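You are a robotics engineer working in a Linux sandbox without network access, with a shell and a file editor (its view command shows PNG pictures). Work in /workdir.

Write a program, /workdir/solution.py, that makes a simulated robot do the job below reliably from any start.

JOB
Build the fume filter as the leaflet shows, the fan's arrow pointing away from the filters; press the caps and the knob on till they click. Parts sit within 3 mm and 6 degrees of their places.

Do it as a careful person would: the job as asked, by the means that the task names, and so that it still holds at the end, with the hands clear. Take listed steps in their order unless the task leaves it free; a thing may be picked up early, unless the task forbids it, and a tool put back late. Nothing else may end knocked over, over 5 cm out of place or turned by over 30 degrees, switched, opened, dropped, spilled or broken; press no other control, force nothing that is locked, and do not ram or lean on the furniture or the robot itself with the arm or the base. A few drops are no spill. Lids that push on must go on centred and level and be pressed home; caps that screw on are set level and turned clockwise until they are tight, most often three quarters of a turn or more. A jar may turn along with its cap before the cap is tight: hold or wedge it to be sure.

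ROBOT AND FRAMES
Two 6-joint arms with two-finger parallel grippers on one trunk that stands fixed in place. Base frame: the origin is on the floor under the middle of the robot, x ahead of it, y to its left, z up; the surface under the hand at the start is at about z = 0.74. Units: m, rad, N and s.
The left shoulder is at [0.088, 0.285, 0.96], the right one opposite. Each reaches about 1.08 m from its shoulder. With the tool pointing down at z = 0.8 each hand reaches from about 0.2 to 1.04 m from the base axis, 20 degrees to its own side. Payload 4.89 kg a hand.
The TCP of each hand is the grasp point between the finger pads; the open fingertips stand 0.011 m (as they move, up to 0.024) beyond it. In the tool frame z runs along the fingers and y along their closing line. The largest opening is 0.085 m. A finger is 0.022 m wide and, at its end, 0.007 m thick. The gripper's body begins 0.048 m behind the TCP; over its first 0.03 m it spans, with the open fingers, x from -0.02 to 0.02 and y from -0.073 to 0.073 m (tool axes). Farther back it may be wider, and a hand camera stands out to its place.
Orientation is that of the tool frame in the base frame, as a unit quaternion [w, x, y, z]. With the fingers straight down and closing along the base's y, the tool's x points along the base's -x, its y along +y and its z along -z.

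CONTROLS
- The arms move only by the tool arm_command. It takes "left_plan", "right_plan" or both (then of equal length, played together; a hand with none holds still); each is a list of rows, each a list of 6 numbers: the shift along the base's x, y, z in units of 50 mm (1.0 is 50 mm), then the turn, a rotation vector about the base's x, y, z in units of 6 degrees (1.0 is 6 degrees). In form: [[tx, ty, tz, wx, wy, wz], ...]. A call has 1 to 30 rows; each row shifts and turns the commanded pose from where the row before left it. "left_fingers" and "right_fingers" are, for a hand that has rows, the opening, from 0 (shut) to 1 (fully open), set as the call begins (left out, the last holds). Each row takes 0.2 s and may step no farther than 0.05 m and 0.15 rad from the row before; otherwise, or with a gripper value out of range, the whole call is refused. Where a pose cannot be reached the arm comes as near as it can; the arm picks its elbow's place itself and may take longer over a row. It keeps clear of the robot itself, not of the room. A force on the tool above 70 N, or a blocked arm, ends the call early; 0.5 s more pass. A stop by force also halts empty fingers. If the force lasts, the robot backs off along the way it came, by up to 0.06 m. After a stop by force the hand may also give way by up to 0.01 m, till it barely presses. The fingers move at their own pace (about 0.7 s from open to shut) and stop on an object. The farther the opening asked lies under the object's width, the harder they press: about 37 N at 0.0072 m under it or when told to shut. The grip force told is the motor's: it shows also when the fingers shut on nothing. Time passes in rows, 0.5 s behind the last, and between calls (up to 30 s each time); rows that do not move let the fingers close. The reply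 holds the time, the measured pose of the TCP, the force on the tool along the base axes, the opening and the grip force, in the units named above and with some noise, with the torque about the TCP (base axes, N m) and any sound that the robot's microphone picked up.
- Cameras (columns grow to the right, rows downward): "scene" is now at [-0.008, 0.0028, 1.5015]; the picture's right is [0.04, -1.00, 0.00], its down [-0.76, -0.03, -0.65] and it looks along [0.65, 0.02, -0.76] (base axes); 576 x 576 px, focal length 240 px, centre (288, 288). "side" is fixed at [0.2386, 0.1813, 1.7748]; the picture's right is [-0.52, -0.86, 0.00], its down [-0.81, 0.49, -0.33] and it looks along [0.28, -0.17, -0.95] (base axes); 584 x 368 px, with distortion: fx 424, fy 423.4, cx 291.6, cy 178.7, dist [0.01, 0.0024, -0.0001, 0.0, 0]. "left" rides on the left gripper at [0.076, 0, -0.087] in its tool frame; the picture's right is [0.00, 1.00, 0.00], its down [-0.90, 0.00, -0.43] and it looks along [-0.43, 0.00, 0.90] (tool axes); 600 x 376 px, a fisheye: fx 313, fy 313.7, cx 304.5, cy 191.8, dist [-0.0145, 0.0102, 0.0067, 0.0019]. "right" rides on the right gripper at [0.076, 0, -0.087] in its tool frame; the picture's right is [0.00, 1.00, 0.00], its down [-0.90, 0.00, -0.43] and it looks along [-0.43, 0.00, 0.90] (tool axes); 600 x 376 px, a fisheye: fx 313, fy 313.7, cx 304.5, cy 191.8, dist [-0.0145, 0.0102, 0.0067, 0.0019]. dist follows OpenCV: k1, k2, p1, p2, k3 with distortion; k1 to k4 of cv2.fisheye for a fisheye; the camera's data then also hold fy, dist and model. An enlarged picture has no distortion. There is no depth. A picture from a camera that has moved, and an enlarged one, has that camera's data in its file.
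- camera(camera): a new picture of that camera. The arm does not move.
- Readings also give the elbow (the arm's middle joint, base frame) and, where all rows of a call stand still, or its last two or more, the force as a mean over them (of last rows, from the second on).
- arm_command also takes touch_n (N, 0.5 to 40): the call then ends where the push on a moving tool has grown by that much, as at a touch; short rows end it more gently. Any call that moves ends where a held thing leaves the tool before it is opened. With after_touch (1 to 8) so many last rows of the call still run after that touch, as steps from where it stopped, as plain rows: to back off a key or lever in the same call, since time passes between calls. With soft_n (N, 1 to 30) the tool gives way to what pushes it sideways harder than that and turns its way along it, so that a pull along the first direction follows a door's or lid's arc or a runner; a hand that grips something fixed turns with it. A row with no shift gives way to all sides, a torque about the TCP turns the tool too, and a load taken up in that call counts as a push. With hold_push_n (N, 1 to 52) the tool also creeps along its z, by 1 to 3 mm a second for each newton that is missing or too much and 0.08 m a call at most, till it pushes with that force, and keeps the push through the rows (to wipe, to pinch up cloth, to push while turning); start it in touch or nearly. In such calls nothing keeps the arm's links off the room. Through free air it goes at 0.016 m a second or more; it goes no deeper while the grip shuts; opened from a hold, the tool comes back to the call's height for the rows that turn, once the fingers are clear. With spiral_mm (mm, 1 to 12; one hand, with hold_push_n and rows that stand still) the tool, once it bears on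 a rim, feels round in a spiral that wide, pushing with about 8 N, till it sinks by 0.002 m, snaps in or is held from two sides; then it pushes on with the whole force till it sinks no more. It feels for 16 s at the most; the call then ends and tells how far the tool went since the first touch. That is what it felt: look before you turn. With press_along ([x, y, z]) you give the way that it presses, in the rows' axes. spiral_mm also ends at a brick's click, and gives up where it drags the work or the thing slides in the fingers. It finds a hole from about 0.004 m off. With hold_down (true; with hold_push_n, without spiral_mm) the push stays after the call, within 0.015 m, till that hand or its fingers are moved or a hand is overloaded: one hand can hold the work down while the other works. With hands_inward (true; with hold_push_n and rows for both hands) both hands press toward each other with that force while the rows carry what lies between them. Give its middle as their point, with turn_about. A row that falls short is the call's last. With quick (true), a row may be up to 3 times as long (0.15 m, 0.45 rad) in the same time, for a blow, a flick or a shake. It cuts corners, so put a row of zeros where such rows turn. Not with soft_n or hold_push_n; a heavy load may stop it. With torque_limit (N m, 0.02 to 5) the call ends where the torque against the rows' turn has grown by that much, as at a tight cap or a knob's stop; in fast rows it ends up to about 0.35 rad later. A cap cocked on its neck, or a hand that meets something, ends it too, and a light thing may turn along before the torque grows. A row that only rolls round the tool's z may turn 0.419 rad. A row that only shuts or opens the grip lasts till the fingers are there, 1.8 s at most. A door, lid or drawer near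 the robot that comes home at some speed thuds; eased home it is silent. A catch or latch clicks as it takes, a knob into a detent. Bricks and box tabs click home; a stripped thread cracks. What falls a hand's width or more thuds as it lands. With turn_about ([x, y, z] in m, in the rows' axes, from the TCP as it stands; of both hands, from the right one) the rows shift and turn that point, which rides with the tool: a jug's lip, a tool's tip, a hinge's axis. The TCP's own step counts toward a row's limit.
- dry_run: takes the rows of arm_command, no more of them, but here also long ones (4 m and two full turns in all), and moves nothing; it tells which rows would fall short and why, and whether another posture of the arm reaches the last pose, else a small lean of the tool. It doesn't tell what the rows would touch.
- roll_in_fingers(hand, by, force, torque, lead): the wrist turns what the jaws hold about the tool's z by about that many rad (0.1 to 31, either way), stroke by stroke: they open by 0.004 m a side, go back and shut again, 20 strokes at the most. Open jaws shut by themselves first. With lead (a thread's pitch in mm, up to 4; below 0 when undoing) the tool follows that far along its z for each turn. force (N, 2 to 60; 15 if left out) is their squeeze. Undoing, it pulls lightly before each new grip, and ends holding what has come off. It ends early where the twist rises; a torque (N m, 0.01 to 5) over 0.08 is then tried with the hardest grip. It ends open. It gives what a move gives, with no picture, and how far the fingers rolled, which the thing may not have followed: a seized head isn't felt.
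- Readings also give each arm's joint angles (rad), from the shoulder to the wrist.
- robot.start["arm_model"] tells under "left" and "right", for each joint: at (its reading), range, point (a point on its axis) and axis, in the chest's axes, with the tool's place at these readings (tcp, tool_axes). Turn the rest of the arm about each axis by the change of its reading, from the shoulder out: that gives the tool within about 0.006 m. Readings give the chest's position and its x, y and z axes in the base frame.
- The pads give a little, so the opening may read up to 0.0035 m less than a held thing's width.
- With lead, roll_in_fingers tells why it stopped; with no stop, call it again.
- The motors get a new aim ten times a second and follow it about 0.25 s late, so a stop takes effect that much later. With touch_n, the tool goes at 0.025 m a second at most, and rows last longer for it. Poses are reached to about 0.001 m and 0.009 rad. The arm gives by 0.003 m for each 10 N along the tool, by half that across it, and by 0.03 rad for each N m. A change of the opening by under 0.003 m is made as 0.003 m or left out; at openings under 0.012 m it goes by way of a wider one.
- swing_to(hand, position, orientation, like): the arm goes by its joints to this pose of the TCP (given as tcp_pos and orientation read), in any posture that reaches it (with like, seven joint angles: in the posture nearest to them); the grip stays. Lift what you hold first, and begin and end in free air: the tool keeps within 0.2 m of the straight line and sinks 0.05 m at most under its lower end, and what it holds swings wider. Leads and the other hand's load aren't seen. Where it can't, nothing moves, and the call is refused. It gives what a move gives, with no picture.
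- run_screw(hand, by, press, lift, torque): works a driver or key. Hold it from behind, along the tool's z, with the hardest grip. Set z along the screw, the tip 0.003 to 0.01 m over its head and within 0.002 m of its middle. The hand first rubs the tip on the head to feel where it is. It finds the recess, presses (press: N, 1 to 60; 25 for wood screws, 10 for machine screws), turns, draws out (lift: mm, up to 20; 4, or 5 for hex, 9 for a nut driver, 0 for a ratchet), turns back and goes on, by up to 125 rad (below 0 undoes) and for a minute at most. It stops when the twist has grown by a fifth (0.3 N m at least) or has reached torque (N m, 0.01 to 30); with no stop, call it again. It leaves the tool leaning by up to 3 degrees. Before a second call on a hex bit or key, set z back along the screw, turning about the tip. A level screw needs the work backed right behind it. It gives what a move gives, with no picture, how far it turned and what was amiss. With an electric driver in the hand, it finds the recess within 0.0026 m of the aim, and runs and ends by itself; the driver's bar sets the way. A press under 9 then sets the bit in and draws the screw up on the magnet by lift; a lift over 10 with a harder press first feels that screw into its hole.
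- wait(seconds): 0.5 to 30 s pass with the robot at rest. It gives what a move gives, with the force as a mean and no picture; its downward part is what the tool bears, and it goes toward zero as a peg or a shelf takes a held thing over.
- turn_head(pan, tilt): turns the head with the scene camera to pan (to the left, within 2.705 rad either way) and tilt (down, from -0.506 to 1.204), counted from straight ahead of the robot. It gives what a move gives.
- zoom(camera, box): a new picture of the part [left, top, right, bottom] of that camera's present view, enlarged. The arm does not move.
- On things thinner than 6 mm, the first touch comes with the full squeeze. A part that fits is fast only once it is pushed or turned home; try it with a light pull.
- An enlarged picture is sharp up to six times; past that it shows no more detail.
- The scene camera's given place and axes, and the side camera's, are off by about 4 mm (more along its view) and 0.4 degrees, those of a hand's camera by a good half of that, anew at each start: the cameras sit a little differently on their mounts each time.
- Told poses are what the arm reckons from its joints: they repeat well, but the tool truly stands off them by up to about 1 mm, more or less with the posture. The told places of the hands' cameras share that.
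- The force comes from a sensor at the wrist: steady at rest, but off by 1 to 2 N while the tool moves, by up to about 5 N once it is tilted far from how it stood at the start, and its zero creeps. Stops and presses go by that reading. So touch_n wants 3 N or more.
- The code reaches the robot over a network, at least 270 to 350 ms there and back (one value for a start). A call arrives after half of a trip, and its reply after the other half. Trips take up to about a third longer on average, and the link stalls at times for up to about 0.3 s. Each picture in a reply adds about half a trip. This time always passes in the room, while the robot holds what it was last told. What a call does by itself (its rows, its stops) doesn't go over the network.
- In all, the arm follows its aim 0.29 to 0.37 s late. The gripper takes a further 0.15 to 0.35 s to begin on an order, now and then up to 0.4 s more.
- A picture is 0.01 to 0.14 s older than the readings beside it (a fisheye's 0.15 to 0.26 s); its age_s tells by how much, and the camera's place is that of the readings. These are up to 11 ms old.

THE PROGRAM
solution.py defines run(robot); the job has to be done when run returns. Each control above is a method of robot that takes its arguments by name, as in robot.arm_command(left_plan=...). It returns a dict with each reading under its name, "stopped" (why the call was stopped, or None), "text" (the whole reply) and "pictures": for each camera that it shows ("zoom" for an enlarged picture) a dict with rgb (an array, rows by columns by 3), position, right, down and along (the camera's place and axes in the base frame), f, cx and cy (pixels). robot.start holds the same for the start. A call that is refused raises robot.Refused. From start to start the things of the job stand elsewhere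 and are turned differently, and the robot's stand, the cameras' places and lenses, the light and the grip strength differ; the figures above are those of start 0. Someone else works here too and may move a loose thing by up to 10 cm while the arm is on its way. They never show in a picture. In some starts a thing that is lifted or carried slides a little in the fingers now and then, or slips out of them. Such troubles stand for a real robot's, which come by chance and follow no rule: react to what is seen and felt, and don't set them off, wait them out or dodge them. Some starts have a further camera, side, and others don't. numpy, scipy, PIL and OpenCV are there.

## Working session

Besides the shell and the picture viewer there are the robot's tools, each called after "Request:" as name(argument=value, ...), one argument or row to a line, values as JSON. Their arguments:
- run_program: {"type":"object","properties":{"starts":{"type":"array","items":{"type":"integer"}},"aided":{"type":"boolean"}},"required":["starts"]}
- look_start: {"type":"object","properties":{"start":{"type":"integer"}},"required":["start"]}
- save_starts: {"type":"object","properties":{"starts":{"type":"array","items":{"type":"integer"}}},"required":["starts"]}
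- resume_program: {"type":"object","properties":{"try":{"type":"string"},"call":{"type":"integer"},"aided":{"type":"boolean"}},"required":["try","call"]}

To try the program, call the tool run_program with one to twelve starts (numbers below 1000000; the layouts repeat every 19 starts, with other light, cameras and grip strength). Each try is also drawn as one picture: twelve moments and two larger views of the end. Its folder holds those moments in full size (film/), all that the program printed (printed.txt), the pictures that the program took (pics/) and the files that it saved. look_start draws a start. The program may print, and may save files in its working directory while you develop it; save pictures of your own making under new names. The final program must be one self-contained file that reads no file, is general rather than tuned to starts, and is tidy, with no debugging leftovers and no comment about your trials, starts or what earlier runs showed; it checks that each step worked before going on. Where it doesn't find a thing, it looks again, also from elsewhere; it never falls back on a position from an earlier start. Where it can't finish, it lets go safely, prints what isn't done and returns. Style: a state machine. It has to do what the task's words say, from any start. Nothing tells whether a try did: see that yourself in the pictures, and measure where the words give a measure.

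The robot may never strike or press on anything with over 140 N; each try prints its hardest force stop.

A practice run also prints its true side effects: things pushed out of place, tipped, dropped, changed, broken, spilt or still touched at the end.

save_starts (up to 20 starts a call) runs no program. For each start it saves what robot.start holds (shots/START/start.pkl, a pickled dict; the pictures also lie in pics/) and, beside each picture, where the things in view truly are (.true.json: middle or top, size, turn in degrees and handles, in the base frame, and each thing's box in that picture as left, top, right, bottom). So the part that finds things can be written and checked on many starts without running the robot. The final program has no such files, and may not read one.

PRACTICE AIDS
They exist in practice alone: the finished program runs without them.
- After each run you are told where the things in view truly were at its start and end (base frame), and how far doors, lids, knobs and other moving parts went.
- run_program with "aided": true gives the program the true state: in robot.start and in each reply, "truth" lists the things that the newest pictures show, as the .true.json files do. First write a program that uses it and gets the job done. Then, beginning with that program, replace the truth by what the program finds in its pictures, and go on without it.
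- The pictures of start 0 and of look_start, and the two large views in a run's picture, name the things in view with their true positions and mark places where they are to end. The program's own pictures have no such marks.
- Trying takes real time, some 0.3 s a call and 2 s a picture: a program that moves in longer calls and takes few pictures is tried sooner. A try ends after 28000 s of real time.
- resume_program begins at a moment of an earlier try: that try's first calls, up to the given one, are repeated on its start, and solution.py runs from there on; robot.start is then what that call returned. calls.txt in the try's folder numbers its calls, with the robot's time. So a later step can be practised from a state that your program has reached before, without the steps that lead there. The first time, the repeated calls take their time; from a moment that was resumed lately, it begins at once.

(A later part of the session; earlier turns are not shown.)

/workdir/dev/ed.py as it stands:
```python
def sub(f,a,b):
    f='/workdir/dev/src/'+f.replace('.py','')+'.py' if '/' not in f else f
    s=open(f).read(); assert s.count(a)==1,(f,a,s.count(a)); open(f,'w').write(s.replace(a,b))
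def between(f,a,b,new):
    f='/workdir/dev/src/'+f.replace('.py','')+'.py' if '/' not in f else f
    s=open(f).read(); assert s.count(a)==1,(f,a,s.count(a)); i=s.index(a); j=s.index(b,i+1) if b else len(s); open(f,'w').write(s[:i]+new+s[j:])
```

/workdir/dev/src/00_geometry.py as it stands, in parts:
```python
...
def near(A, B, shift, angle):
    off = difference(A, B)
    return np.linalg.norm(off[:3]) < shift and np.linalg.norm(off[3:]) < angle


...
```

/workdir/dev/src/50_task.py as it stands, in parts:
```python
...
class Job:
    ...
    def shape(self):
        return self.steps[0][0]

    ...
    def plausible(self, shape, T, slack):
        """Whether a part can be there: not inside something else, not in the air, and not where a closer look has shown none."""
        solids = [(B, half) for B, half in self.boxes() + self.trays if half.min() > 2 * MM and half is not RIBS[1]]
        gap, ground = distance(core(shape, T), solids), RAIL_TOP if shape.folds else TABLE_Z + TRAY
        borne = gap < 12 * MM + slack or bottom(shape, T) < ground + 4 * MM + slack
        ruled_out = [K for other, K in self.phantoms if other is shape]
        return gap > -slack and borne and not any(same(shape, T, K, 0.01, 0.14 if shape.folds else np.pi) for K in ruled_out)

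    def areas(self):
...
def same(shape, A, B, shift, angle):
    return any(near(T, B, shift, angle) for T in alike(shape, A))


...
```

```bash
cd /workdir; cat dev/src/00_geometry.py dev/src/10_models.py; cat dev/sum.py; cat dev/build.py
```

```text
"""Builds the fume filter: finds each part with the cameras, carries it to the base and checks that it sits."""
import functools
import itertools
from collections import Counter
from dataclasses import dataclass

import cv2
import numpy as np
from scipy.ndimage import gaussian_filter1d
from scipy.spatial.transform import Rotation

MM = 0.001
TABLE_Z = 0.74
TRAY = 9 * MM
RAIL_TOP = TABLE_Z + TRAY + 13 * MM
X, Y, Z = np.eye(3)
AXES = (Z, -Z, X, -X, Y, -Y)
DOWN = np.diag([-1.0, 1.0, -1.0])


# ---------------------------------------------------------------- geometry

def turn(vector):
    return Rotation.from_rotvec(vector).as_matrix()


def turn_of(R):
    return Rotation.from_matrix(R).as_rotvec()


def pose(p=(0, 0, 0), R=np.eye(3)):
    T = np.eye(4)
    T[:3, :3], T[:3, 3] = R, p
    return T


def inverse(T):
    return pose(-T[:3, :3].T @ T[:3, 3], T[:3, :3].T)


def apply(T, points):
    return np.asarray(points) @ T[:3, :3].T + T[:3, 3]


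def shifted(T, d):
    return pose(T[:3, 3] + d, T[:3, :3])


def unit(v):
    return v / np.maximum(np.linalg.norm(v, axis=-1, keepdims=True), 1e-12)


def wrap(angle):
    return (angle + np.pi) % (2 * np.pi) - np.pi


def heading(v):
    return np.arctan2(v[1], v[0])


def swing(a, b):
    """The shortest turn that takes direction a to direction b, as a rotation vector."""
    axis = np.cross(a, b)
    return unit(axis) * np.arctan2(np.linalg.norm(axis), a @ b)


def upended(up):
    """A turn that points one of the six axes upward."""
    return turn(swing(up, Z) if up[2] > -0.9 else np.pi * X)


def upper_axis(T):
    return max(AXES, key=lambda axis: T[2, :3] @ axis)


def level(v):
    return unit(v * [1, 1, 0])


def nudged(T, step):
    return pose(T[:3, 3] + step[:3], turn(step[3:]) @ T[:3, :3])


def difference(A, B):
    """The shift and the turn that take pose B to pose A."""
    return np.r_[A[:3, 3] - B[:3, 3], turn_of(A[:3, :3] @ B[:3, :3].T)]


def near(A, B, shift, angle):
    off = difference(A, B)
    return np.linalg.norm(off[:3]) < shift and np.linalg.norm(off[3:]) < angle


def box(x0, x1, y0, y1, z0, z1):
    """A box from its limits in mm, as (pose, half sizes)."""
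    low, high = np.array([x0, y0, z0]) * MM, np.array([x1, y1, z1]) * MM
    return pose((low + high) / 2), np.abs(high - low) / 2


def placed(T, boxes):
    return [(T @ B, half) for B, half in boxes]


def corners(boxes):
    signs = np.array(list(itertools.product((-1, 1), repeat=3)))
    return np.vstack([apply(B, signs * half) for B, half in boxes])


def skin(boxes, step):
    """Points spread over the surfaces of the boxes."""
    points = []
    for B, half in boxes:
        grid = np.stack(np.meshgrid(*[np.linspace(-h, h, int(2 * h / step) + 2) for h in half]), -1).reshape(-1, 3)
        points.append(apply(B, grid[(np.abs(grid) > half - 1e-6).any(1)]))
    return np.vstack(points)


def distance(points, boxes, far=0.03):
    """The least distance from the points to the boxes (below 0 inside), up to far."""
    low, high = points.min(0), points.max(0)
    for B, half in boxes:
        extent = np.abs(B[:3, :3]) @ half + far
        if (B[:3, 3] + extent > low).all() and (B[:3, 3] - extent < high).all():
            q = np.abs((points - B[:3, 3]) @ B[:3, :3]) - half
            far = min(far, (np.linalg.norm(np.maximum(q, 0), axis=1) + np.minimum(q.max(1), 0)).min())
    return far


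def entry(eye, rays, boxes, grow):
    """After how many of their lengths the rays from the eye enter one of the boxes (made larger by grow)."""
    first = np.full(len(rays), np.inf)
    for B, half in boxes:
        origin = (eye - B[:3, 3]) @ B[:3, :3]
        if (np.abs(origin) < half + grow).all():
            continue
        local = rays @ B[:3, :3] + 1e-12
        a, b = (-half - grow - origin) / local, (half + grow - origin) / local
        enter, leave = np.minimum(a, b).max(1), np.maximum(a, b).min(1)
        first = np.where((enter < leave) & (leave > 0), np.minimum(first, enter), first)
    return first


def hidden(points, eye, boxes, grow):
    return entry(eye, points - eye, boxes, grow) < 1


# ---------------------------------------------------------------- models of the parts (mm)

# Colours as log(red / green), log(green / blue), their tolerance, and the least and most brightness.
COLOURS = {"wood": (0.14, 0.23, 0.16, 60, 300), "black": (0.0, 0.0, 0.25, -50, 100),
           "white": (-0.02, 0.0, 0.13, 110, 400), "glass": (-0.03, 0.12, 0.25, 40, 300),
           "blue": (-0.4, -0.47, 0.36, 25, 300), "yellow": (0.15, 1.1, 0.55, 50, 300),
           "red": (0.97, -0.08, 0.45, 40, 300), "teal": (-0.85, 0.0, 0.5, 25, 300),
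           "orange": (0.64, 0.65, 0.33, 60, 300), "hole": (0.0, 0.0, 3.0, -50, 115)}
OWN = -1


# An edge sample is a row: its point, half its length, the normals of the two faces that meet there, the radius
# of the rounding, whether it gets darker (-1) or brighter (1) outward, and the colour on its inner side.

def edge(point, half, face, other, radius=0, shade=0, colour=None):
    return np.r_[point * MM, half * MM, face, other, radius * MM, shade, list(COLOURS).index(colour) if colour else OWN]


def straight(a, b, face, other, step=8, **looks):
    a, b = np.array(a, float), np.array(b, float)
    count = int(np.linalg.norm(b - a) / step) + 1
    return [edge(a + (b - a) * (i + 0.5) / count, (b - a) / count * 0.4, face, other, **looks) for i in range(count)]


def polygon(points, z, face=Z, **looks):
    """The edges along an anticlockwise line of points in a level face."""
    return [row for a, b in zip(points, points[1:])
            for row in straight((*a, z), (*b, z), face, unit(np.cross([*np.subtract(b, a), 0], Z)), **looks)]


def frame(x0, x1, y0, y1, z, face=Z, radius=0, **looks):
    x0, x1, y0, y1 = x0 + radius, x1 - radius, y0 + radius, y1 - radius
    return polygon([(x0, y0), (x1, y0), (x1, y1), (x0, y1), (x0, y0)], z - radius * face[2], face, radius=radius, **looks)


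def uprights(x, y, half, z0, z1, radius):
    """The upright edges of a square bar with rounded corners, which is round where radius is half."""
    return [row for a, b in itertools.product((-X, X), (-Y, Y)) for p in [np.array([x, y, 0]) + (half - radius) * (a + b)]
            for row in straight(p + z0 * Z, p + z1 * Z, a, b, radius=radius)]


def ring(x, y, z, radius, face=Z, count=8, **looks):
    around = [turn(Z * 2 * np.pi * (i + 0.5) / count) @ X for i in range(count)]
    return [edge(np.array([x, y, z]) + radius * d, np.cross(Z, d) * radius * 1.5 / count, face, d, **looks) for d in around]


def marks(points, face, colour):
    """Spots whose colour tells which way round a part lies."""
    return [np.r_[np.array(point) * MM, face, list(COLOURS).index(colour)] for point in points]


def turned(edges, R):
    edges = np.array(edges)
    edges[:, :12] = (edges[:, :12].reshape(-1, 4, 3) @ R.T).reshape(-1, 12)
    return list(edges)


@dataclass(eq=False)
class Shape:
    """A kind of part about its middle, z up. folds: how often it looks the same in a turn about z (0: round)."""
    name: str
    size: tuple
    colour: str
    boxes: list
    edges: np.ndarray
    folds: int
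    reversible: bool = False
    marks: tuple = ()

    def __post_init__(self):
        self.half = np.array(self.size) * MM / 2
        self.edges, self.marks = np.array(self.edges), np.reshape(self.marks, (-1, 7))
        self.edges[self.edges[:, 14] == OWN, 14] = list(COLOURS).index(self.colour)


RODS = [(x, y) for x in (-100, 100) for y in (-50, 50)]
PLATE, POST_TOP, LID_TOP, ROD_TOP = 12, 94, 100, 108.2
SHAFT, COLLAR_TOP, SHAFT_TOP = (74, -92), 22, 31.5
RIBS = box(-80, 80, -46, 46, 0, 19)
OVER_BASE = [box(-118, 118, -68, 68, 0, 300), box(-10, 100, -112, -68, 0, 300)]


def base_shape():
    edges = frame(-118, 118, -68, 68, PLATE, Z, 1.5) + frame(-118, 118, -68, 68, 0, -Z, 1.5)
    edges = [row for row in edges if not (row[1] < -60 * MM and -14 * MM < row[0] < 104 * MM)]
    edges += [row for row in frame(-10, 100, -112, -68, 20, Z, 1.5) if row[1] < -72 * MM]
    edges += frame(-5, 95, -108, -72, 20.3, shade=-1, colour="white")
    edges += ring(*SHAFT, SHAFT_TOP, 2.4) + ring(*SHAFT, COLLAR_TOP, 6, colour="white")
    boxes = [box(-117, 117, -67, 67, 0, PLATE - 1), box(-9, 99, -111, -69, 0, 19), RIBS,
             box(SHAFT[0] - 2, SHAFT[0] + 2, SHAFT[1] - 2, SHAFT[1] + 2, 20, SHAFT_TOP - 1)]
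    for x, y in RODS:
        edges += uprights(x, y, 2.45, 30, 106, 2.45) + ring(x, y, ROD_TOP, 1.5)
        boxes.append(box(x - 1.8, x + 1.8, y - 1.8, y + 1.8, PLATE, ROD_TOP - 1))
    for x, s in itertools.product((-58.5, -20.5, 11.5, 43.5), (-1, 1)):
        edges += straight((x + 6 * s, -36, 20), (x + 6 * s, 36, 20), Z, s * X, 12, shade=-1)
    return Shape("base", (236, 136, 0), "black", boxes, edges, 1)


def leaflet_shape():
    """Known by the line where it stands on the table; it leans back from there and faces the robot within 30 degrees."""
    edges = polygon([(0, 210), (0, -210)], 0) + polygon([(0, -210), (0, 210)], 0, colour="wood")
    boxes = [box(z * 0.55 - 20, 320 - z * 0.55, -220, 220, z - 30, z) for z in range(30, 271, 30)]
    return Shape("leaflet", (30, 420, 0), "white", boxes, edges, 6)


def post_shape():
    side = polygon([(5.1, -2.8), (5.1, 2.8)], 41, step=3)
    for z, face in ((41, Z), (-41, -Z)):
        for line in ([(10, -8.7), (10, -3.5)], [(10, 3.5), (10, 8.7)], [(8.3, 3.1), (9.8, 3.1)], [(9.8, -3.1), (8.3, -3.1)],
                     [(5.6, 3.6), (7.2, 5.1)], [(7.2, -5.1), (5.6, -3.6)]):
            side += polygon(line, z, face, step=3)
    side += polygon([(5.1, -2.8), (5.1, 2.8)], -41, -Z, step=3)
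    for s in (-1, 1):
        side += straight((10, 3.1 * s, -41), (10, 3.1 * s, 41), X, -s * Y, 14)
    edges = [row for k in range(4) for row in turned(side, turn(k * np.pi / 2 * Z))] + uprights(0, 0, 10, -41, 41, 1.2)
    edges += ring(0, 0, 41, 2.85, shade=1, colour="black") + ring(0, 0, -41, 2.85, -Z, shade=1, colour="black")
    return Shape("post", (20, 20, 82), "white", [box(-9.7, 9.7, -9.7, 9.7, -41, 41)], edges, 4, True)


def slab_shape(name, size, colour, cut=0, drawing=(), spots=()):
    """A cassette or panel, thin along x; cut is how far its corners are cut off."""
    x, y, z = np.array(size) / 2
    edges = list(drawing)
    for s, t in itertools.product((-1, 1), repeat=2):
        edges += straight((s * x, cut - y, t * z), (s * x, y - cut, t * z), t * Z, s * X)
        edges += straight((s * x, t * y, cut - z), (s * x, t * y, z - cut), t * Y, s * X)
        edges += straight((-x, s * (y - cut), t * z), (x, s * (y - cut), t * z), t * Z, unit(s * Y + t * Z * (cut > 0)), 2.4)
        if cut:
            edges += straight((-x, s * y, t * (z - cut)), (x, s * y, t * (z - cut)), s * Y, unit(s * Y + t * Z), 2.4)
    boxes = [box(-x, x, cut - y, y - cut, -z, z)] + [box(-x, x, -y, y, cut - z, z - cut)] * (cut > 0)
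    return Shape(name, size, colour, boxes, edges, 1 if drawing else 2, not drawing, spots)


def lid_shape():
    edges = frame(-112, 112, -62, 62, -8) + frame(-112, 112, -62, 62, -14, -Z)
    edges += frame(-38, 38, -7, 7, 13.5, Z, 0.7, colour="black", step=4)
    edges += [row for x, y in RODS for row in ring(x, y, -8, 3.4, colour="black")]
    return Shape("lid", (224, 124, 28), "teal", [box(-112, 112, -62, 62, -14, -8), box(-37.5, 37.5, -6.5, 6.5, -8, 13)], edges, 2)


def button_shape(name, radius, height, colour):
    """A knurled cap or knob with a bevelled top and a bore from below."""
    h, inner = height / 2, radius * 0.68
    edges = ring(0, 0, h, radius - 1.35, count=16) + ring(0, 0, h - 1.6, radius - 0.15, count=24)
    edges += ring(0, 0, -h, radius - 0.15, -Z, 24) + uprights(0, 0, radius - 0.1, -h, h - 1.6, radius - 0.1)
    boxes = [B for a in (0, np.pi / 4) for B in placed(pose(R=turn(a * Z)), [box(-inner, inner, -inner, inner, -h, h)])]
    spots = marks([(0, 0, h)], Z, colour) + marks([(0, 0, -h)], -Z, "hole")
    return Shape(name, (2 * radius, 2 * radius, height), colour, boxes, edges, 0, False, spots)


ARROW = polygon([(-10, -5), (0, -5), (0, -13), (11, 0), (0, 13), (0, 5), (-10, 5), (-10, -5)], 40.2,
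                step=4, shade=-1, colour="white")
ARROW_SPOTS = (marks([(-3, 0, 40), (2.3, 7, 40), (2.3, -7, 40)], Z, "white") + marks([(-2.3, 8, 40), (-2.3, -8, 40)], Z, "red")
               + marks([(0, 0, -40)], -Z, "red") + marks([(0, 43, 0)], Y, "red") + marks([(0, -43, 0)], -Y, "red"))
BASE, LEAFLET, POST, LID = base_shape(), leaflet_shape(), post_shape(), lid_shape()
BOARD = Shape("tray", (320, 270, 9), "wood", [box(-160, 160, -135, 135, -4.5, 4.5)], frame(-159.8, 159.8, -134.8, 134.8, 4.5), 2)
SCREEN = slab_shape("dust screen", (10, 86, 80), "blue")
PLEATED = slab_shape("pleated filter", (22, 86, 80), "white")
CARBON = slab_shape("carbon cassette", (16, 86, 80), "yellow")
FAN = slab_shape("fan", (25, 86, 80), "red", drawing=ARROW, spots=ARROW_SPOTS)
GRILLE = slab_shape("end grille", (5, 88, 81), "teal", 2)
WINDOW = slab_shape("side window", (5, 188, 81), "glass", 2)
CAP = button_shape("cap", 8, 14, "orange")
KNOB = button_shape("knob", 10.9, 17, "white")


def place(x, y, z, across=False):
    return pose(np.array([x, y, z]) * MM, turn(across * np.pi / 2 * Z))


def assembly(parts):
    """The base with the parts on it as one shape; of those only the posts and the lid sit firmly enough to measure by."""
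    edges, boxes = list(BASE.edges), list(BASE.boxes)
    for shape, T in parts:
        if shape in (POST, LID):
            edges += [np.r_[row[:3] + T[:3, 3], row[3:]] for row in turned(shape.edges, T[:3, :3])]
        if shape is not WINDOW:
            boxes += placed(T, shape.boxes)
    return Shape("assembly", BASE.size, BASE.colour, boxes, edges, 1)


# The leaflet's steps: each part and where its middle belongs on the base.
STEPS = ([(POST, place(x, y, PLATE + 41)) for x, y in RODS]
         + [(shape, place(x, 0, PLATE + 40))
            for shape, x in ((SCREEN, -71.5), (PLEATED, -39.5), (CARBON, -4.5), (CARBON, 27.5), (FAN, 64))]
         + [(GRILLE, place(x, 0, PLATE + 40.5)) for x in (-100, 100)]
         + [(WINDOW, place(0, y, PLATE + 40.5, across=True)) for y in (-50, 50)]
         + [(LID, place(0, 0, POST_TOP + 14))]
         + [(CAP, place(x, y, LID_TOP + 7)) for x, y in RODS]
         + [(KNOB, place(*SHAFT, COLLAR_TOP + 8.5))])


"""sum.py RUN [v]: one line per step (v), or only what was unusual"""
import sys,glob,re
V=len(sys.argv)>2
for d in sorted(glob.glob(f'/workdir/runs/{sys.argv[1]}*')):
    out=[];cur=None;state='';odd=set();tot=''
    try: lines=open(d+'/log.txt').read().split('\n')
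    except: continue
    steps={}
    for l in lines:
        m=re.match(r'(\w+) \[(\d+) ?(.*?)\] #(\d+) (\d+)s cpu (\d+) ?(.*)',l)
        if m:
            st,k,name,n,t,cpu,ex=m.groups(); tot=f'{k} built #{n} {t}s cpu{cpu}'
            if k!=cur: cur=k; out=steps[k]=[f"{k} {name.split()[-1] if name else ''} #{n}:"]; first=True
            if st=='approach':
                e=ex.split(); out.append(f"{e[0][0]}{e[6]}"+('' if e[4]=='True' else 'H' if e[4]=='Hand' else e[4].upper() if e[4] in('Drag','Push') else '>')+('' if name in ex or ' of ' not in ex else '('+e[8]+')'))
                if not first: odd.add(k)
                first=False
            elif st in('choose','inspect','grip','align','check','insert','get_ready','set_down','finish') or st=='find_base' and n=='0': pass
            elif st=='carry':
                if ex: out.append('MISS'+ex[6:]); odd.add(k)
            elif st=='release': out.append('h'+ex[7:])
            else: out.append(st.upper()+'#'+n+(re.sub(r'\s+',' ',ex) if st=='recover' else '')); odd.add(k)
            state=st
        elif l.startswith('    merit='):
            out.append('a'+l[11:])
            if float(l[10:])<.62: odd.add(cur)
        elif l.startswith('    fit#') and 'assembly' not in l:
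            q=float(re.search(r'q=([\d.]+)',l).group(1)); v=[float(x) for x in l[l.index('[')+1:l.index(']')].replace('-',' -').split()]
            if state=='check' and 's=0.6' in l:
                out.append(f'c{q:.2f}'.replace('0.','.')+(str([round(x,1) for x in v]).replace(' ','') if V else '')); base=q
                if q<.66: odd.add(cur)
            elif state=='check' and q>base+.06: out.append(f'HIGH{q:.2f}'); odd.add(cur)
            elif 's=0.6' in l: base=q; drop=0
            elif 's=4' in l and state!='inspect':
                if q>max(base+.06,.45):
                    if max(abs(v[0]),abs(v[2]+drop))>2 or abs(v[4])>1.5: out.append(f'slid({base:.2f}>{q:.2f} x{v[0]:.0f} z{v[2]+drop:.0f} r{v[4]:.0f})'); odd.add(cur)
                    base=q
                drop+=7
        elif 'heard' in l:
            s=l[l.index('heard'):][7:20].strip(); out.append(s)
            if s!='snap': odd.add(cur)
        elif l.startswith('Traceback'): out.append('CRASH'); odd.add(cur)
        if 'hardest press' in l: out.append('BUMP'+l.split()[0]+' '+l.split('far:')[-1]); odd.add(cur)
    print(d.split('/')[-1],tot)
    for k,o in steps.items():
        if V or k in odd: print('  ',' '.join(o))
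"""build.py [final] [stop=N] [draw=0] [resume=RUNDIR:CALL]"""
import sys,glob,pickle,zlib,base64
o=dict(a.split('=') if '=' in a else (a,1) for a in sys.argv[1:])
s=''.join(open(f).read() for f in sorted(glob.glob('/workdir/dev/src/[0-7]*.py')))
if 'final' not in o:
    res=''
    if 'resume' in o:
        d,n=o['resume'].split(':'); d=glob.glob(f'/workdir/runs/{d}*')[0]
        snap=pickle.load(open(f'{d}/snap{int(n):04d}.pkl','rb')); first=pickle.load(open(sorted(glob.glob(d+'/snap*.pkl'))[0],'rb'))
        snap['arms']=[(a[0],a[1],{k:v for k,v in f[2].items() if k!='rgb'},a[3],a[4]) for a,f in zip(snap['arms'],first['arms'])]
        res=base64.b64encode(zlib.compress(pickle.dumps(snap))).decode()
    s+=f"\nDROP, STOP_AFTER, DRAW, RESUME = {o.get('drop',0)}, {o.get('stop',99)}, {o.get('draw',1)}, {res!r}\n"+open('/workdir/dev/src/90_debug.py').read()
compile(s,'solution.py','exec'); open('/workdir/solution.py','w').write(s); print(len(s.splitlines()),'lines')
```

```bash
cd /workdir; cat > /tmp/e.py <<'E'
from ed import *
sub('50_task','''        ruled_out = [K for other, K in self.phantoms if other is shape]
        return gap > -slack and borne and not any(same(shape, T, K, 0.01, 0.14 if shape.folds else np.pi) for K in ruled_out)
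''','''        denied = [same(shape, T, K, 0.01, 0.14 if shape.folds else 0.2) for other, K in self.phantoms if other is shape and near(T, K, 0.012, np.pi)]
        return gap > -slack and borne and len(denied) < 3 and not any(denied)
''')
E
dev/py /tmp/e.py; python3 dev/build.py; cp -r dev/src dev/src_018
```

```text
2105 lines
```

Request:
run_program(
  starts=[133,136,137,138,139,140,142,143,147,149,150,151],
)

```text
start 133: the program ran to its end; ended at 1974 s after 866 calls; force stops 0; side effects: none; picture: runs/018_start133/film.png
truly, at the start (base frame, m): filter base middle [0.601, 0.023, 0.794], turned -87.0 degrees; slotted post middle [0.577, -0.182, 0.79], turned -98.0 degrees; slotted post middle [0.577, -0.242, 0.79], turned -91.0 degrees; slotted post middle [0.578, -0.302, 0.79], turned -84.0 degrees; slotted post middle [0.579, -0.362, 0.79], turned -77.0 degrees; side window middle [0.636, -0.271, 0.789], turned 1.0 degrees; end grille middle [0.51, 0.232, 0.789], turned -91.0 degrees; side window middle [0.686, -0.271, 0.789], turned 1.0 degrees; end grille middle [0.646, 0.425, 0.789], turned -91.0 degrees; dust screen middle [0.51, 0.292, 0.789], turned -91.0 degrees; pleated filter middle [0.765, 0.355, 0.751], turned 23.0 degrees; carbon cassette middle [0.512, 0.431, 0.789], turned -91.0 degrees; carbon cassette middle [0.645, 0.26, 0.789], turned -91.0 degrees; filter fan middle [0.511, 0.361, 0.789], turned 89.0 degrees; filter lid middle [0.468, -0.273, 0.763], turned -89.0 degrees; rod cap middle [0.58, 0.328, 0.756], turned 14.0 degrees
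truly, at the end (base frame, m): filter base middle [0.601, 0.023, 0.794], turned -87.0 degrees; slotted post middle [0.578, -0.078, 0.793], turned -86.0 degrees; slotted post middle [0.678, -0.073, 0.793], turned -89.0 degrees; slotted post middle [0.667, 0.127, 0.793], turned -86.0 degrees; slotted post middle [0.567, 0.121, 0.793], turned -87.0 degrees; side window middle [0.673, 0.027, 0.792], turned 3.0 degrees; end grille middle [0.628, -0.075, 0.792], turned -87.0 degrees; side window middle [0.685, -0.274, 0.789], turned 0.0 degrees; end grille middle [0.617, 0.124, 0.792], turned -87.0 degrees; dust screen middle [0.619, 0.095, 0.792], turned -87.0 degrees; pleated filter middle [0.62, 0.064, 0.792], turned -87.0 degrees; carbon cassette middle [0.624, -0.003, 0.792], turned -86.0 degrees; carbon cassette middle [0.622, 0.028, 0.792], turned -87.0 degrees; filter fan middle [0.626, -0.04, 0.792], turned -87.0 degrees; filter lid middle [0.467, -0.273, 0.763], turned -89.0 degrees; rod cap middle [0.58, 0.329, 0.756], turned 14.0 degrees
Stopped: no headway with the side window.
Not done: side window, side window, lid, cap, cap, cap, cap, knob
end t=1974 calls=866 pics=273 cpu=229

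start 136: the program ran to its end; ended at 1265 s after 528 calls; force stops 0; side effects: none; picture: runs/018_start136/film.png
truly, at the start (base frame, m): filter base middle [0.806, 0.039, 0.794], turned -82.0 degrees; slotted post middle [0.786, -0.168, 0.79], turned -95.0 degrees; slotted post middle [0.79, -0.228, 0.79], turned -88.0 degrees; slotted post middle [0.794, -0.288, 0.79], turned -81.0 degrees; slotted post middle [0.798, -0.348, 0.79], turned -74.0 degrees; side window middle [0.85, -0.254, 0.789], turned 4.0 degrees; end grille middle [0.71, 0.225, 0.789], turned -90.0 degrees; side window middle [0.9, -0.251, 0.789], turned 4.0 degrees; end grille middle [0.845, 0.42, 0.789], turned -90.0 degrees; dust screen middle [0.71, 0.285, 0.789], turned -90.0 degrees; pleated filter middle [0.845, 0.34, 0.789], turned -90.0 degrees; carbon cassette middle [0.71, 0.425, 0.789], turned -90.0 degrees; carbon cassette middle [0.845, 0.255, 0.789], turned -90.0 degrees; filter fan middle [0.71, 0.355, 0.789], turned 90.0 degrees; filter lid middle [0.682, -0.265, 0.763], turned -86.0 degrees; rod cap middle [0.767, 0.316, 0.756], turned -25.0 degrees
truly, at the end (base frame, m): filter base middle [0.806, 0.039, 0.794], turned -82.0 degrees; slotted post middle [0.864, 0.148, 0.793], turned -82.0 degrees; slotted post middle [0.891, -0.051, 0.793], turned -83.0 degrees; slotted post middle [0.792, -0.064, 0.793], turned -82.0 degrees; slotted post middle [0.765, 0.135, 0.793], turned -82.0 degrees; side window middle [0.878, 0.048, 0.792], turned 8.0 degrees; end grille middle [0.842, -0.057, 0.792], turned -82.0 degrees; side window middle [0.779, 0.035, 0.792], turned 7.0 degrees; end grille middle [0.815, 0.141, 0.792], turned -82.0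 degrees; dust screen middle [0.818, 0.113, 0.792], turned -83.0 degrees; pleated filter middle [0.823, 0.081, 0.792], turned -82.0 degrees; carbon cassette middle [0.828, 0.046, 0.792], turned -82.0 degrees; carbon cassette middle [0.831, 0.015, 0.792], turned -82.0 degrees; filter fan middle [0.837, -0.021, 0.792], turned -83.0 degrees; filter lid middle [0.829, 0.042, 0.848], turned 97.0 degrees; rod cap middle [0.792, -0.064, 0.847], turned -48.0 degrees
The fume filter is built.
end t=1265 calls=528 pics=136 cpu=142

start 137: the program ran to its end; ended at 1833 s after 774 calls; force stops 0; side effects: none; picture: runs/018_start137/film.png
truly, at the start (base frame, m): filter base middle [0.697, 0.026, 0.794], turned -86.0 degrees; slotted post middle [0.634, -0.188, 0.79], turned -100.0 degrees; slotted post middle [0.633, -0.248, 0.79], turned -93.0 degrees; slotted post middle [0.632, -0.308, 0.79], turned -86.0 degrees; slotted post middle [0.63, -0.368, 0.79], turned -79.0 degrees; side window middle [0.69, -0.279, 0.789], turned -1.0 degrees; end grille middle [0.56, 0.225, 0.789], turned -90.0 degrees; side window middle [0.74, -0.28, 0.789], turned -1.0 degrees; end grille middle [0.695, 0.42, 0.789], turned -90.0 degrees; dust screen middle [0.56, 0.285, 0.789], turned -90.0 degrees; pleated filter middle [0.667, 0.384, 0.789], turned 86.0 degrees; carbon cassette middle [0.56, 0.425, 0.789], turned -90.0 degrees; carbon cassette middle [0.695, 0.255, 0.789], turned -90.0 degrees; filter fan middle [0.56, 0.355, 0.789], turned 90.0 degrees; filter lid middle [0.522, -0.276, 0.763], turned -91.0 degrees; rod cap middle [0.658, 0.346, 0.756], turned 94.0 degrees
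truly, at the end (base frame, m): filter base middle [0.697, 0.026, 0.794], turned -86.0 degrees; slotted post middle [0.676, -0.075, 0.793], turned -86.0 degrees; slotted post middle [0.762, 0.131, 0.793], turned -85.0 degrees; slotted post middle [0.776, -0.068, 0.793], turned -87.0 degrees; slotted post middle [0.662, 0.124, 0.793], turned -87.0 degrees; side window middle [0.77, 0.031, 0.792], turned 4.0 degrees; end grille middle [0.725, -0.071, 0.792], turned -86.0 degrees; side window middle [0.669, 0.025, 0.792], turned 4.0 degrees; end grille middle [0.711, 0.127, 0.792], turned -86.0 degrees; dust screen middle [0.714, 0.099, 0.792], turned -86.0 degrees; pleated filter middle [0.716, 0.067, 0.792], turned 94.0 degrees; carbon cassette middle [0.72, 0.0, 0.792], turned -86.0 degrees; carbon cassette middle [0.719, 0.032, 0.792], turned -86.0 degrees; filter fan middle [0.724, -0.036, 0.792], turned -86.0 degrees; filter lid middle [0.719, 0.028, 0.848], turned -86.0 degrees; rod cap middle [0.762, 0.131, 0.847], turned 83.0 degrees
The fume filter is built.
end t=1833 calls=774 pics=203 cpu=219

start 138: the program ran to its end; ended at 1345 s after 540 calls; force stops 0; side effects: none; picture: runs/018_start138/film.png
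truly, at the start (base frame, m): filter base middle [0.753, -0.003, 0.794], turned -171.0 degrees; slotted post middle [0.747, -0.228, 0.79], turned -98.0 degrees; slotted post middle [0.747, -0.288, 0.79], turned -91.0 degrees; slotted post middle [0.748, -0.348, 0.79], turned -84.0 degrees; slotted post middle [0.748, -0.408, 0.79], turned -77.0 degrees; side window middle [0.805, -0.317, 0.789], turned 1.0 degrees; end grille middle [0.66, 0.175, 0.789], turned -90.0 degrees; side window middle [0.855, -0.317, 0.789], turned 1.0 degrees; end grille middle [0.795, 0.37, 0.789], turned -90.0 degrees; dust screen middle [0.66, 0.235, 0.789], turned -90.0 degrees; pleated filter middle [0.874, 0.305, 0.788], turned 71.0 degrees; carbon cassette middle [0.66, 0.375, 0.789], turned -90.0 degrees; carbon cassette middle [0.795, 0.205, 0.789], turned -90.0 degrees; filter fan middle [0.66, 0.305, 0.789], turned 90.0 degrees; filter lid middle [0.638, -0.375, 0.763], turned -90.0 degrees; rod cap middle [0.728, 0.378, 0.756], turned 51.0 degrees
truly, at the end (base frame, m): filter base middle [0.753, -0.003, 0.794], turned -171.0 degrees; slotted post middle [0.666, -0.09, 0.793], turned -81.0 degrees; slotted post middle [0.863, -0.059, 0.793], turned -80.0 degrees; slotted post middle [0.847, 0.04, 0.793], turned -81.0 degrees; slotted post middle [0.65, 0.009, 0.793], turned -81.0 degrees; side window middle [0.764, -0.075, 0.792], turned 99.0 degrees; end grille middle [0.658, -0.041, 0.792], turned -171.0 degrees; side window middle [0.748, 0.024, 0.792], turned 99.0 degrees; end grille middle [0.855, -0.009, 0.792], turned -171.0 degrees; dust screen middle [0.827, -0.013, 0.792], turned -171.0 degrees; pleated filter middle [0.796, -0.018, 0.792], turned 9.0 degrees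; carbon cassette middle [0.73, -0.028, 0.792], turned -171.0 degrees; carbon cassette middle [0.761, -0.024, 0.792], turned -171.0 degrees; filter fan middle [0.694, -0.035, 0.792], turned -171.0 degrees; filter lid middle [0.757, -0.024, 0.848], turned 9.0 degrees; rod cap middle [0.666, -0.09, 0.847], turned 0.0 degrees
The fume filter is built.
end t=1345 calls=540 pics=139 cpu=145

start 139: the program ran to its end; ended at 1454 s after 573 calls; force stops 0; side effects: none; picture: runs/018_start139/film.png
truly, at the start (base frame, m): filter base middle [0.824, -0.132, 0.794], turned -94.0 degrees; slotted post middle [0.783, -0.34, 0.79], turned -96.0 degrees; slotted post middle [0.786, -0.4, 0.79], turned -89.0 degrees; slotted post middle [0.789, -0.459, 0.79], turned -82.0 degrees; slotted post middle [0.792, -0.519, 0.79], turned -75.0 degrees; side window middle [0.846, -0.427, 0.789], turned 3.0 degrees; end grille middle [0.724, 0.081, 0.789], turned -89.0 degrees; side window middle [0.896, -0.424, 0.789], turned 3.0 degrees; end grille middle [0.856, 0.278, 0.789], turned -89.0 degrees; dust screen middle [0.723, 0.141, 0.789], turned -89.0 degrees; pleated filter middle [0.857, 0.198, 0.789], turned -89.0 degrees; carbon cassette middle [0.721, 0.281, 0.789], turned -89.0 degrees; carbon cassette middle [0.858, 0.113, 0.789], turned -89.0 degrees; filter fan middle [0.722, 0.211, 0.789], turned 91.0 degrees; filter lid middle [0.678, -0.435, 0.763], turned -87.0 degrees; rod cap middle [0.89, 0.308, 0.756], turned -158.0 degrees
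truly, at the end (base frame, m): filter base middle [0.824, -0.132, 0.794], turned -95.0 degrees; slotted post middle [0.904, -0.038, 0.793], turned -94.0 degrees; slotted post middle [0.889, -0.238, 0.793], turned -94.0 degrees; slotted post middle [0.804, -0.03, 0.793], turned -96.0 degrees; slotted post middle [0.789, -0.23, 0.793], turned -94.0 degrees; side window middle [0.896, -0.138, 0.792], turned 175.0 degrees; end grille middle [0.839, -0.234, 0.792], turned -95.0 degrees; side window middle [0.796, -0.129, 0.792], turned 175.0 degrees; end grille middle [0.854, -0.035, 0.792], turned -94.0 degrees; dust screen middle [0.852, -0.063, 0.792], turned -94.0 degrees; pleated filter middle [0.849, -0.094, 0.792], turned -95.0 degrees; carbon cassette middle [0.847, -0.13, 0.792], turned -94.0 degrees; carbon cassette middle [0.844, -0.161, 0.792], turned -94.0 degrees; filter fan middle [0.841, -0.198, 0.792], turned -95.0 degrees; filter lid middle [0.847, -0.134, 0.848], turned 86.0 degrees; rod cap middle [0.804, -0.03, 0.847], turned 148.0 degrees
The fume filter is built.
end t=1454 calls=573 pics=139 cpu=153

start 140: the program ran to its end; ended at 1410 s after 566 calls; force stops 0; side effects: none; picture: runs/018_start140/film.png
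truly, at the start (base frame, m): filter base middle [0.812, -0.023, 0.794], turned -88.0 degrees; slotted post middle [0.809, -0.225, 0.79], turned -104.0 degrees; slotted post middle [0.804, -0.285, 0.79], turned -97.0 degrees; slotted post middle [0.8, -0.345, 0.79], turned -90.0 degrees; slotted post middle [0.795, -0.404, 0.79], turned -83.0 degrees; side window middle [0.86, -0.319, 0.789], turned -5.0 degrees; end grille middle [0.703, 0.181, 0.789], turned -93.0 degrees; side window middle [0.91, -0.324, 0.789], turned -5.0 degrees; end grille middle [0.847, 0.369, 0.789], turned -93.0 degrees; dust screen middle [0.706, 0.24, 0.789], turned -93.0 degrees; pleated filter middle [0.97, 0.349, 0.751], turned 85.0 degrees; carbon cassette middle [0.713, 0.38, 0.789], turned -93.0 degrees; carbon cassette middle [0.839, 0.204, 0.789], turned -93.0 degrees; filter fan middle [0.709, 0.31, 0.789], turned 87.0 degrees; filter lid middle [0.692, -0.306, 0.763], turned -95.0 degrees; rod cap middle [0.712, 0.346, 0.756], turned 102.0 degrees
truly, at the end (base frame, m): filter base middle [0.812, -0.023, 0.794], turned -88.0 degrees; slotted post middle [0.78, 0.076, 0.793], turned -89.0 degrees; slotted post middle [0.88, 0.08, 0.793], turned -88.0 degrees; slotted post middle [0.888, -0.12, 0.793], turned -88.0 degrees; slotted post middle [0.788, -0.124, 0.793], turned -88.0 degrees; side window middle [0.884, -0.021, 0.792], turned 2.0 degrees; end grille middle [0.838, -0.122, 0.792], turned -88.0 degrees; side window middle [0.783, -0.024, 0.792], turned 2.0 degrees; end grille middle [0.83, 0.078, 0.792], turned -88.0 degrees; dust screen middle [0.832, 0.049, 0.792], turned -88.0 degrees; pleated filter middle [0.832, 0.018, 0.792], turned -88.0 degrees;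 carbon cassette middle [0.835, -0.049, 0.792], turned -88.0 degrees; carbon cassette middle [0.833, -0.018, 0.792], turned -87.0 degrees; filter fan middle [0.837, -0.086, 0.792], turned -88.0 degrees; filter lid middle [0.834, -0.022, 0.848], turned -88.0 degrees; rod cap middle [0.788, -0.124, 0.847], turned -16.0 degrees
The fume filter is built.
end t=1410 calls=566 pics=142 cpu=180

start 142: the program ran to its end; ended at 1999 s after 752 calls; force stops 0; side effects: none; picture: runs/018_start142/film.png
truly, at the start (base frame, m): filter base middle [0.632, -0.07, 0.794], turned -90.0 degrees; slotted post middle [0.64, -0.271, 0.79], turned -103.0 degrees; slotted post middle [0.636, -0.331, 0.79], turned -96.0 degrees; slotted post middle [0.633, -0.391, 0.79], turned -89.0 degrees; slotted post middle [0.629, -0.45, 0.79], turned -82.0 degrees; side window middle [0.692, -0.364, 0.789], turned -4.0 degrees; end grille middle [0.565, 0.138, 0.789], turned -91.0 degrees; side window middle [0.742, -0.367, 0.789], turned -4.0 degrees; end grille middle [0.705, 0.329, 0.789], turned -91.0 degrees; dust screen middle [0.567, 0.198, 0.789], turned -91.0 degrees; pleated filter middle [0.703, 0.249, 0.789], turned -91.0 degrees; carbon cassette middle [0.57, 0.338, 0.789], turned -91.0 degrees; carbon cassette middle [0.701, 0.164, 0.789], turned -91.0 degrees; filter fan middle [0.569, 0.268, 0.789], turned 89.0 degrees; filter lid middle [0.525, -0.354, 0.763], turned -94.0 degrees; rod cap middle [0.48, 0.345, 0.756], turned -91.0 degrees
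truly, at the end (base frame, m): filter base middle [0.632, -0.07, 0.794], turned -89.0 degrees; slotted post middle [0.605, -0.17, 0.793], turned 0.0 degrees; slotted post middle [0.704, -0.169, 0.793], turned -89.0 degrees; slotted post middle [0.703, 0.031, 0.793], turned 0.0 degrees; slotted post middle [0.603, 0.03, 0.793], turned -91.0 degrees; side window middle [0.704, -0.069, 0.792], turned -180.0 degrees; end grille middle [0.653, 0.03, 0.792], turned -90.0 degrees; side window middle [0.603, -0.07, 0.792], turned -179.0 degrees; end grille middle [0.655, -0.169, 0.792], turned -89.0 degrees; dust screen middle [0.652, 0.002, 0.792], turned -89.0 degrees; pleated filter middle [0.654, -0.03, 0.792], turned -89.0 degrees; carbon cassette middle [0.653, -0.065, 0.792], turned -89.0 degrees; carbon cassette middle [0.653, -0.097, 0.792], turned -89.0 degrees; filter fan middle [0.654, -0.133, 0.792], turned -89.0 degrees; filter lid middle [0.653, -0.07, 0.848], turned 90.0 degrees; rod cap middle [0.703, 0.031, 0.847], turned -122.0 degrees
The fume filter is built.
end t=1999 calls=752 pics=185 cpu=252

start 143: the program ran to its end; ended at 1294 s after 534 calls; force stops 0; side effects: none; picture: runs/018_start143/film.png
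truly, at the start (base frame, m): filter base middle [0.683, 0.047, 0.794], turned -89.0 degrees; slotted post middle [0.691, -0.187, 0.79], turned -98.0 degrees; slotted post middle [0.692, -0.247, 0.79], turned -91.0 degrees; slotted post middle [0.694, -0.307, 0.79], turned -84.0 degrees; slotted post middle [0.695, -0.367, 0.79], turned -77.0 degrees; side window middle [0.751, -0.276, 0.789], turned 1.0 degrees; end grille middle [0.61, 0.225, 0.789], turned -90.0 degrees; side window middle [0.801, -0.275, 0.789], turned 1.0 degrees; end grille middle [0.745, 0.42, 0.789], turned -90.0 degrees; dust screen middle [0.61, 0.285, 0.789], turned -90.0 degrees; pleated filter middle [0.835, 0.368, 0.786], turned -109.0 degrees; carbon cassette middle [0.61, 0.425, 0.789], turned -90.0 degrees; carbon cassette middle [0.745, 0.255, 0.789], turned -90.0 degrees; filter fan middle [0.61, 0.355, 0.789], turned 90.0 degrees; filter lid middle [0.583, -0.28, 0.763], turned -89.0 degrees; rod cap middle [0.54, 0.367, 0.756], turned -171.0 degrees
truly, at the end (base frame, m): filter base middle [0.683, 0.047, 0.794], turned -90.0 degrees; slotted post middle [0.655, -0.054, 0.793], turned -90.0 degrees; slotted post middle [0.756, -0.053, 0.793], turned -89.0 degrees; slotted post middle [0.754, 0.147, 0.793], turned -90.0 degrees; slotted post middle [0.654, 0.146, 0.793], turned -90.0 degrees; side window middle [0.755, 0.047, 0.792], turned -179.0 degrees; end grille middle [0.706, -0.053, 0.792], turned -90.0 degrees; side window middle [0.655, 0.046, 0.792], turned -180.0 degrees; end grille middle [0.705, 0.147, 0.792], turned -90.0 degrees; dust screen middle [0.704, 0.118, 0.792], turned -90.0 degrees; pleated filter middle [0.705, 0.086, 0.792], turned -90.0 degrees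; carbon cassette middle [0.706, 0.019, 0.792], turned -89.0 degrees; carbon cassette middle [0.705, 0.051, 0.792], turned -89.0 degrees; filter fan middle [0.706, -0.018, 0.792], turned -90.0 degrees; filter lid middle [0.705, 0.047, 0.848], turned 90.0 degrees; rod cap middle [0.754, 0.147, 0.847], turned 156.0 degrees
The fume filter is built.
end t=1294 calls=534 pics=136 cpu=166

start 147: the program ran to its end; ended at 1383 s after 556 calls; force stops 0; side effects: none; picture: runs/018_start147/film.png
truly, at the start (base frame, m): filter base middle [0.771, -0.072, 0.794], turned 97.0 degrees; slotted post middle [0.749, -0.287, 0.79], turned -104.0 degrees; slotted post middle [0.744, -0.347, 0.79], turned -97.0 degrees; slotted post middle [0.739, -0.407, 0.79], turned -90.0 degrees; slotted post middle [0.734, -0.467, 0.79], turned -83.0 degrees; side window middle [0.799, -0.382, 0.789], turned -5.0 degrees; end grille middle [0.66, 0.125, 0.789], turned -90.0 degrees; side window middle [0.849, -0.386, 0.789], turned -5.0 degrees; end grille middle [0.795, 0.32, 0.789], turned -90.0 degrees; dust screen middle [0.66, 0.185, 0.789], turned -90.0 degrees; pleated filter middle [0.795, 0.24, 0.789], turned -90.0 degrees; carbon cassette middle [0.66, 0.325, 0.789], turned -90.0 degrees; carbon cassette middle [0.795, 0.155, 0.789], turned -90.0 degrees; filter fan middle [0.66, 0.255, 0.789], turned 90.0 degrees; filter lid middle [0.631, -0.368, 0.763], turned -95.0 degrees; rod cap middle [0.727, 0.257, 0.756], turned -27.0 degrees
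truly, at the end (base frame, m): filter base middle [0.772, -0.072, 0.794], turned 97.0 degrees; slotted post middle [0.714, -0.18, 0.793], turned -83.0 degrees; slotted post middle [0.813, -0.167, 0.793], turned -84.0 degrees; slotted post middle [0.788, 0.031, 0.793], turned -82.0 degrees; slotted post middle [0.688, 0.018, 0.793], turned -83.0 degrees; side window middle [0.801, -0.067, 0.792], turned -173.0 degrees; end grille middle [0.763, -0.173, 0.792], turned -83.0 degrees; side window middle [0.701, -0.08, 0.792], turned -173.0 degrees; end grille middle [0.738, 0.024, 0.792], turned -83.0 degrees; dust screen middle [0.76, -0.145, 0.792], turned -83.0 degrees; pleated filter middle [0.756, -0.114, 0.792], turned -83.0 degrees; carbon cassette middle [0.751, -0.079, 0.792], turned -83.0 degrees; carbon cassette middle [0.748, -0.047, 0.792], turned -83.0 degrees; filter fan middle [0.743, -0.012, 0.792], turned 97.0 degrees; filter lid middle [0.751, -0.075, 0.848], turned 97.0 degrees; rod cap middle [0.787, 0.031, 0.847], turned -49.0 degrees
The fume filter is built.
end t=1382 calls=556 pics=137 cpu=167

start 149: the program ran to its end; ended at 1676 s after 656 calls; force stops 0; side effects: none; picture: runs/018_start149/film.png
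truly, at the start (base frame, m): filter base middle [0.7, 0.014, 0.794], turned 7.0 degrees; slotted post middle [0.687, -0.173, 0.79], turned -92.0 degrees; slotted post middle [0.694, -0.233, 0.79], turned -85.0 degrees; slotted post middle [0.701, -0.292, 0.79], turned -78.0 degrees; slotted post middle [0.708, -0.352, 0.79], turned -71.0 degrees; side window middle [0.755, -0.256, 0.789], turned 7.0 degrees; end grille middle [0.61, 0.225, 0.789], turned -90.0 degrees; side window middle [0.805, -0.25, 0.789], turned 7.0 degrees; end grille middle [0.745, 0.42, 0.789], turned -90.0 degrees; dust screen middle [0.61, 0.285, 0.789], turned -90.0 degrees; pleated filter middle [0.826, 0.36, 0.788], turned 59.0 degrees; carbon cassette middle [0.61, 0.425, 0.789], turned -90.0 degrees; carbon cassette middle [0.745, 0.255, 0.789], turned -90.0 degrees; filter fan middle [0.61, 0.355, 0.789], turned 90.0 degrees; filter lid middle [0.588, -0.275, 0.763], turned -83.0 degrees; rod cap middle [0.531, 0.346, 0.756], turned -134.0 degrees
truly, at the end (base frame, m): filter base middle [0.701, 0.013, 0.794], turned 7.0 degrees; slotted post middle [0.79, 0.098, 0.793], turned -82.0 degrees; slotted post middle [0.803, -0.001, 0.793], turned -84.0 degrees; slotted post middle [0.605, -0.028, 0.793], turned -83.0 degrees; slotted post middle [0.592, 0.072, 0.793], turned -83.0 degrees; side window middle [0.704, -0.015, 0.792], turned 98.0 degrees; end grille middle [0.797, 0.048, 0.792], turned -172.0 degrees; side window middle [0.691, 0.085, 0.792], turned 97.0 degrees; end grille middle [0.599, 0.021, 0.792], turned -173.0 degrees; dust screen middle [0.627, 0.026, 0.792], turned -173.0 degrees; pleated filter middle [0.659, 0.03, 0.792], turned 7.0 degrees; carbon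 cassette middle [0.725, 0.039, 0.792], turned -173.0 degrees; carbon cassette middle [0.693, 0.034, 0.792], turned -173.0 degrees; filter fan middle [0.761, 0.044, 0.792], turned 7.0 degrees; filter lid middle [0.698, 0.036, 0.848], turned 7.0 degrees; rod cap middle [0.605, -0.027, 0.847], turned 174.0 degrees
The fume filter is built.
end t=1676 calls=656 pics=162 cpu=226

start 150: the program ran to its end; ended at 2192 s after 844 calls; force stops 0; side effects: none; picture: runs/018_start150/film.png
truly, at the start (base frame, m): filter base middle [0.729, 0.047, 0.794], turned -21.0 degrees; slotted post middle [0.745, -0.161, 0.79], turned -100.0 degrees; slotted post middle [0.744, -0.221, 0.79], turned -93.0 degrees; slotted post middle [0.742, -0.281, 0.79], turned -86.0 degrees; slotted post middle [0.741, -0.341, 0.79], turned -79.0 degrees; side window middle [0.801, -0.252, 0.789], turned -1.0 degrees; end grille middle [0.66, 0.225, 0.789], turned -90.0 degrees; side window middle [0.851, -0.254, 0.789], turned -1.0 degrees; end grille middle [0.795, 0.42, 0.789], turned -90.0 degrees; dust screen middle [0.66, 0.285, 0.789], turned -90.0 degrees; pleated filter middle [0.922, 0.447, 0.751], turned -54.0 degrees; carbon cassette middle [0.66, 0.425, 0.789], turned -90.0 degrees; carbon cassette middle [0.795, 0.255, 0.789], turned -90.0 degrees; filter fan middle [0.66, 0.355, 0.789], turned 90.0 degrees; filter lid middle [0.619, -0.321, 0.763], turned -108.0 degrees; rod cap middle [0.57, 0.43, 0.756], turned -90.0 degrees
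truly, at the end (base frame, m): filter base middle [0.729, 0.046, 0.794], turned -21.0 degrees; slotted post middle [0.848, 0.077, 0.793], turned -111.0 degrees; slotted post middle [0.662, 0.15, 0.793], turned -21.0 degrees; slotted post middle [0.812, -0.016, 0.793], turned -112.0 degrees; slotted post middle [0.626, 0.056, 0.793], turned -24.0 degrees; side window middle [0.755, 0.114, 0.792], turned -111.0 degrees; end grille middle [0.83, 0.03, 0.792], turned -21.0 degrees; side window middle [0.719, 0.02, 0.792], turned -111.0 degrees; end grille middle [0.644, 0.102, 0.792], turned -21.0 degrees; dust screen middle [0.67, 0.093, 0.792], turned -21.0 degrees; pleated filter middle [0.701, 0.081, 0.792], turned 158.0 degrees; carbon cassette middle [0.763, 0.057, 0.792], turned -21.0 degrees; carbon cassette middle [0.733, 0.068, 0.792], turned -21.0 degrees; filter fan middle [0.797, 0.044, 0.792], turned -21.0 degrees; filter lid middle [0.738, 0.067, 0.848], turned 159.0 degrees; rod cap middle [0.848, 0.077, 0.847], turned -126.0 degrees
Stopped: no headway with the cap.
Not done: cap, knob
end t=2191 calls=844 pics=187 cpu=291

start 151: the program ran to its end; ended at 1334 s after 564 calls; force stops 0; side effects: none; picture: runs/018_start151/film.png
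truly, at the start (base frame, m): filter base middle [0.791, 0.098, 0.794], turned -88.0 degrees; slotted post middle [0.81, -0.13, 0.79], turned -106.0 degrees; slotted post middle [0.803, -0.19, 0.79], turned -99.0 degrees; slotted post middle [0.795, -0.249, 0.79], turned -92.0 degrees; slotted post middle [0.788, -0.309, 0.79], turned -85.0 degrees; side window middle [0.857, -0.226, 0.789], turned -7.0 degrees; end grille middle [0.71, 0.275, 0.789], turned -90.0 degrees; side window middle [0.906, -0.232, 0.789], turned -7.0 degrees; end grille middle [0.845, 0.47, 0.789], turned -90.0 degrees; dust screen middle [0.71, 0.335, 0.789], turned -90.0 degrees; pleated filter middle [0.812, 0.418, 0.789], turned -62.0 degrees; carbon cassette middle [0.71, 0.475, 0.789], turned -90.0 degrees; carbon cassette middle [0.845, 0.305, 0.789], turned -90.0 degrees; filter fan middle [0.71, 0.405, 0.789], turned 90.0 degrees; filter lid middle [0.667, -0.265, 0.763], turned -112.0 degrees; rod cap middle [0.612, 0.505, 0.756], turned 12.0 degrees
truly, at the end (base frame, m): filter base middle [0.791, 0.098, 0.794], turned -88.0 degrees; slotted post middle [0.86, 0.201, 0.793], turned -88.0 degrees; slotted post middle [0.76, 0.197, 0.793], turned -89.0 degrees; slotted post middle [0.866, 0.0, 0.793], turned -88.0 degrees; slotted post middle [0.766, -0.003, 0.793], turned -88.0 degrees; side window middle [0.863, 0.099, 0.792], turned -178.0 degrees; end grille middle [0.817, -0.001, 0.792], turned -88.0 degrees; side window middle [0.763, 0.097, 0.792], turned 2.0 degrees; end grille middle [0.81, 0.199, 0.792], turned -88.0 degrees; dust screen middle [0.811, 0.171, 0.792], turned -88.0 degrees; pleated filter middle [0.811, 0.138, 0.792], turned -88.0 degrees; carbon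 cassette middle [0.813, 0.072, 0.792], turned -88.0 degrees; carbon cassette middle [0.813, 0.104, 0.792], turned -88.0 degrees; filter fan middle [0.815, 0.035, 0.792], turned -88.0 degrees; filter lid middle [0.813, 0.099, 0.848], turned -88.0 degrees; rod cap middle [0.76, 0.197, 0.847], turned -153.0 degrees
The fume filter is built.
end t=1334 calls=564 pics=139 cpu=164
```

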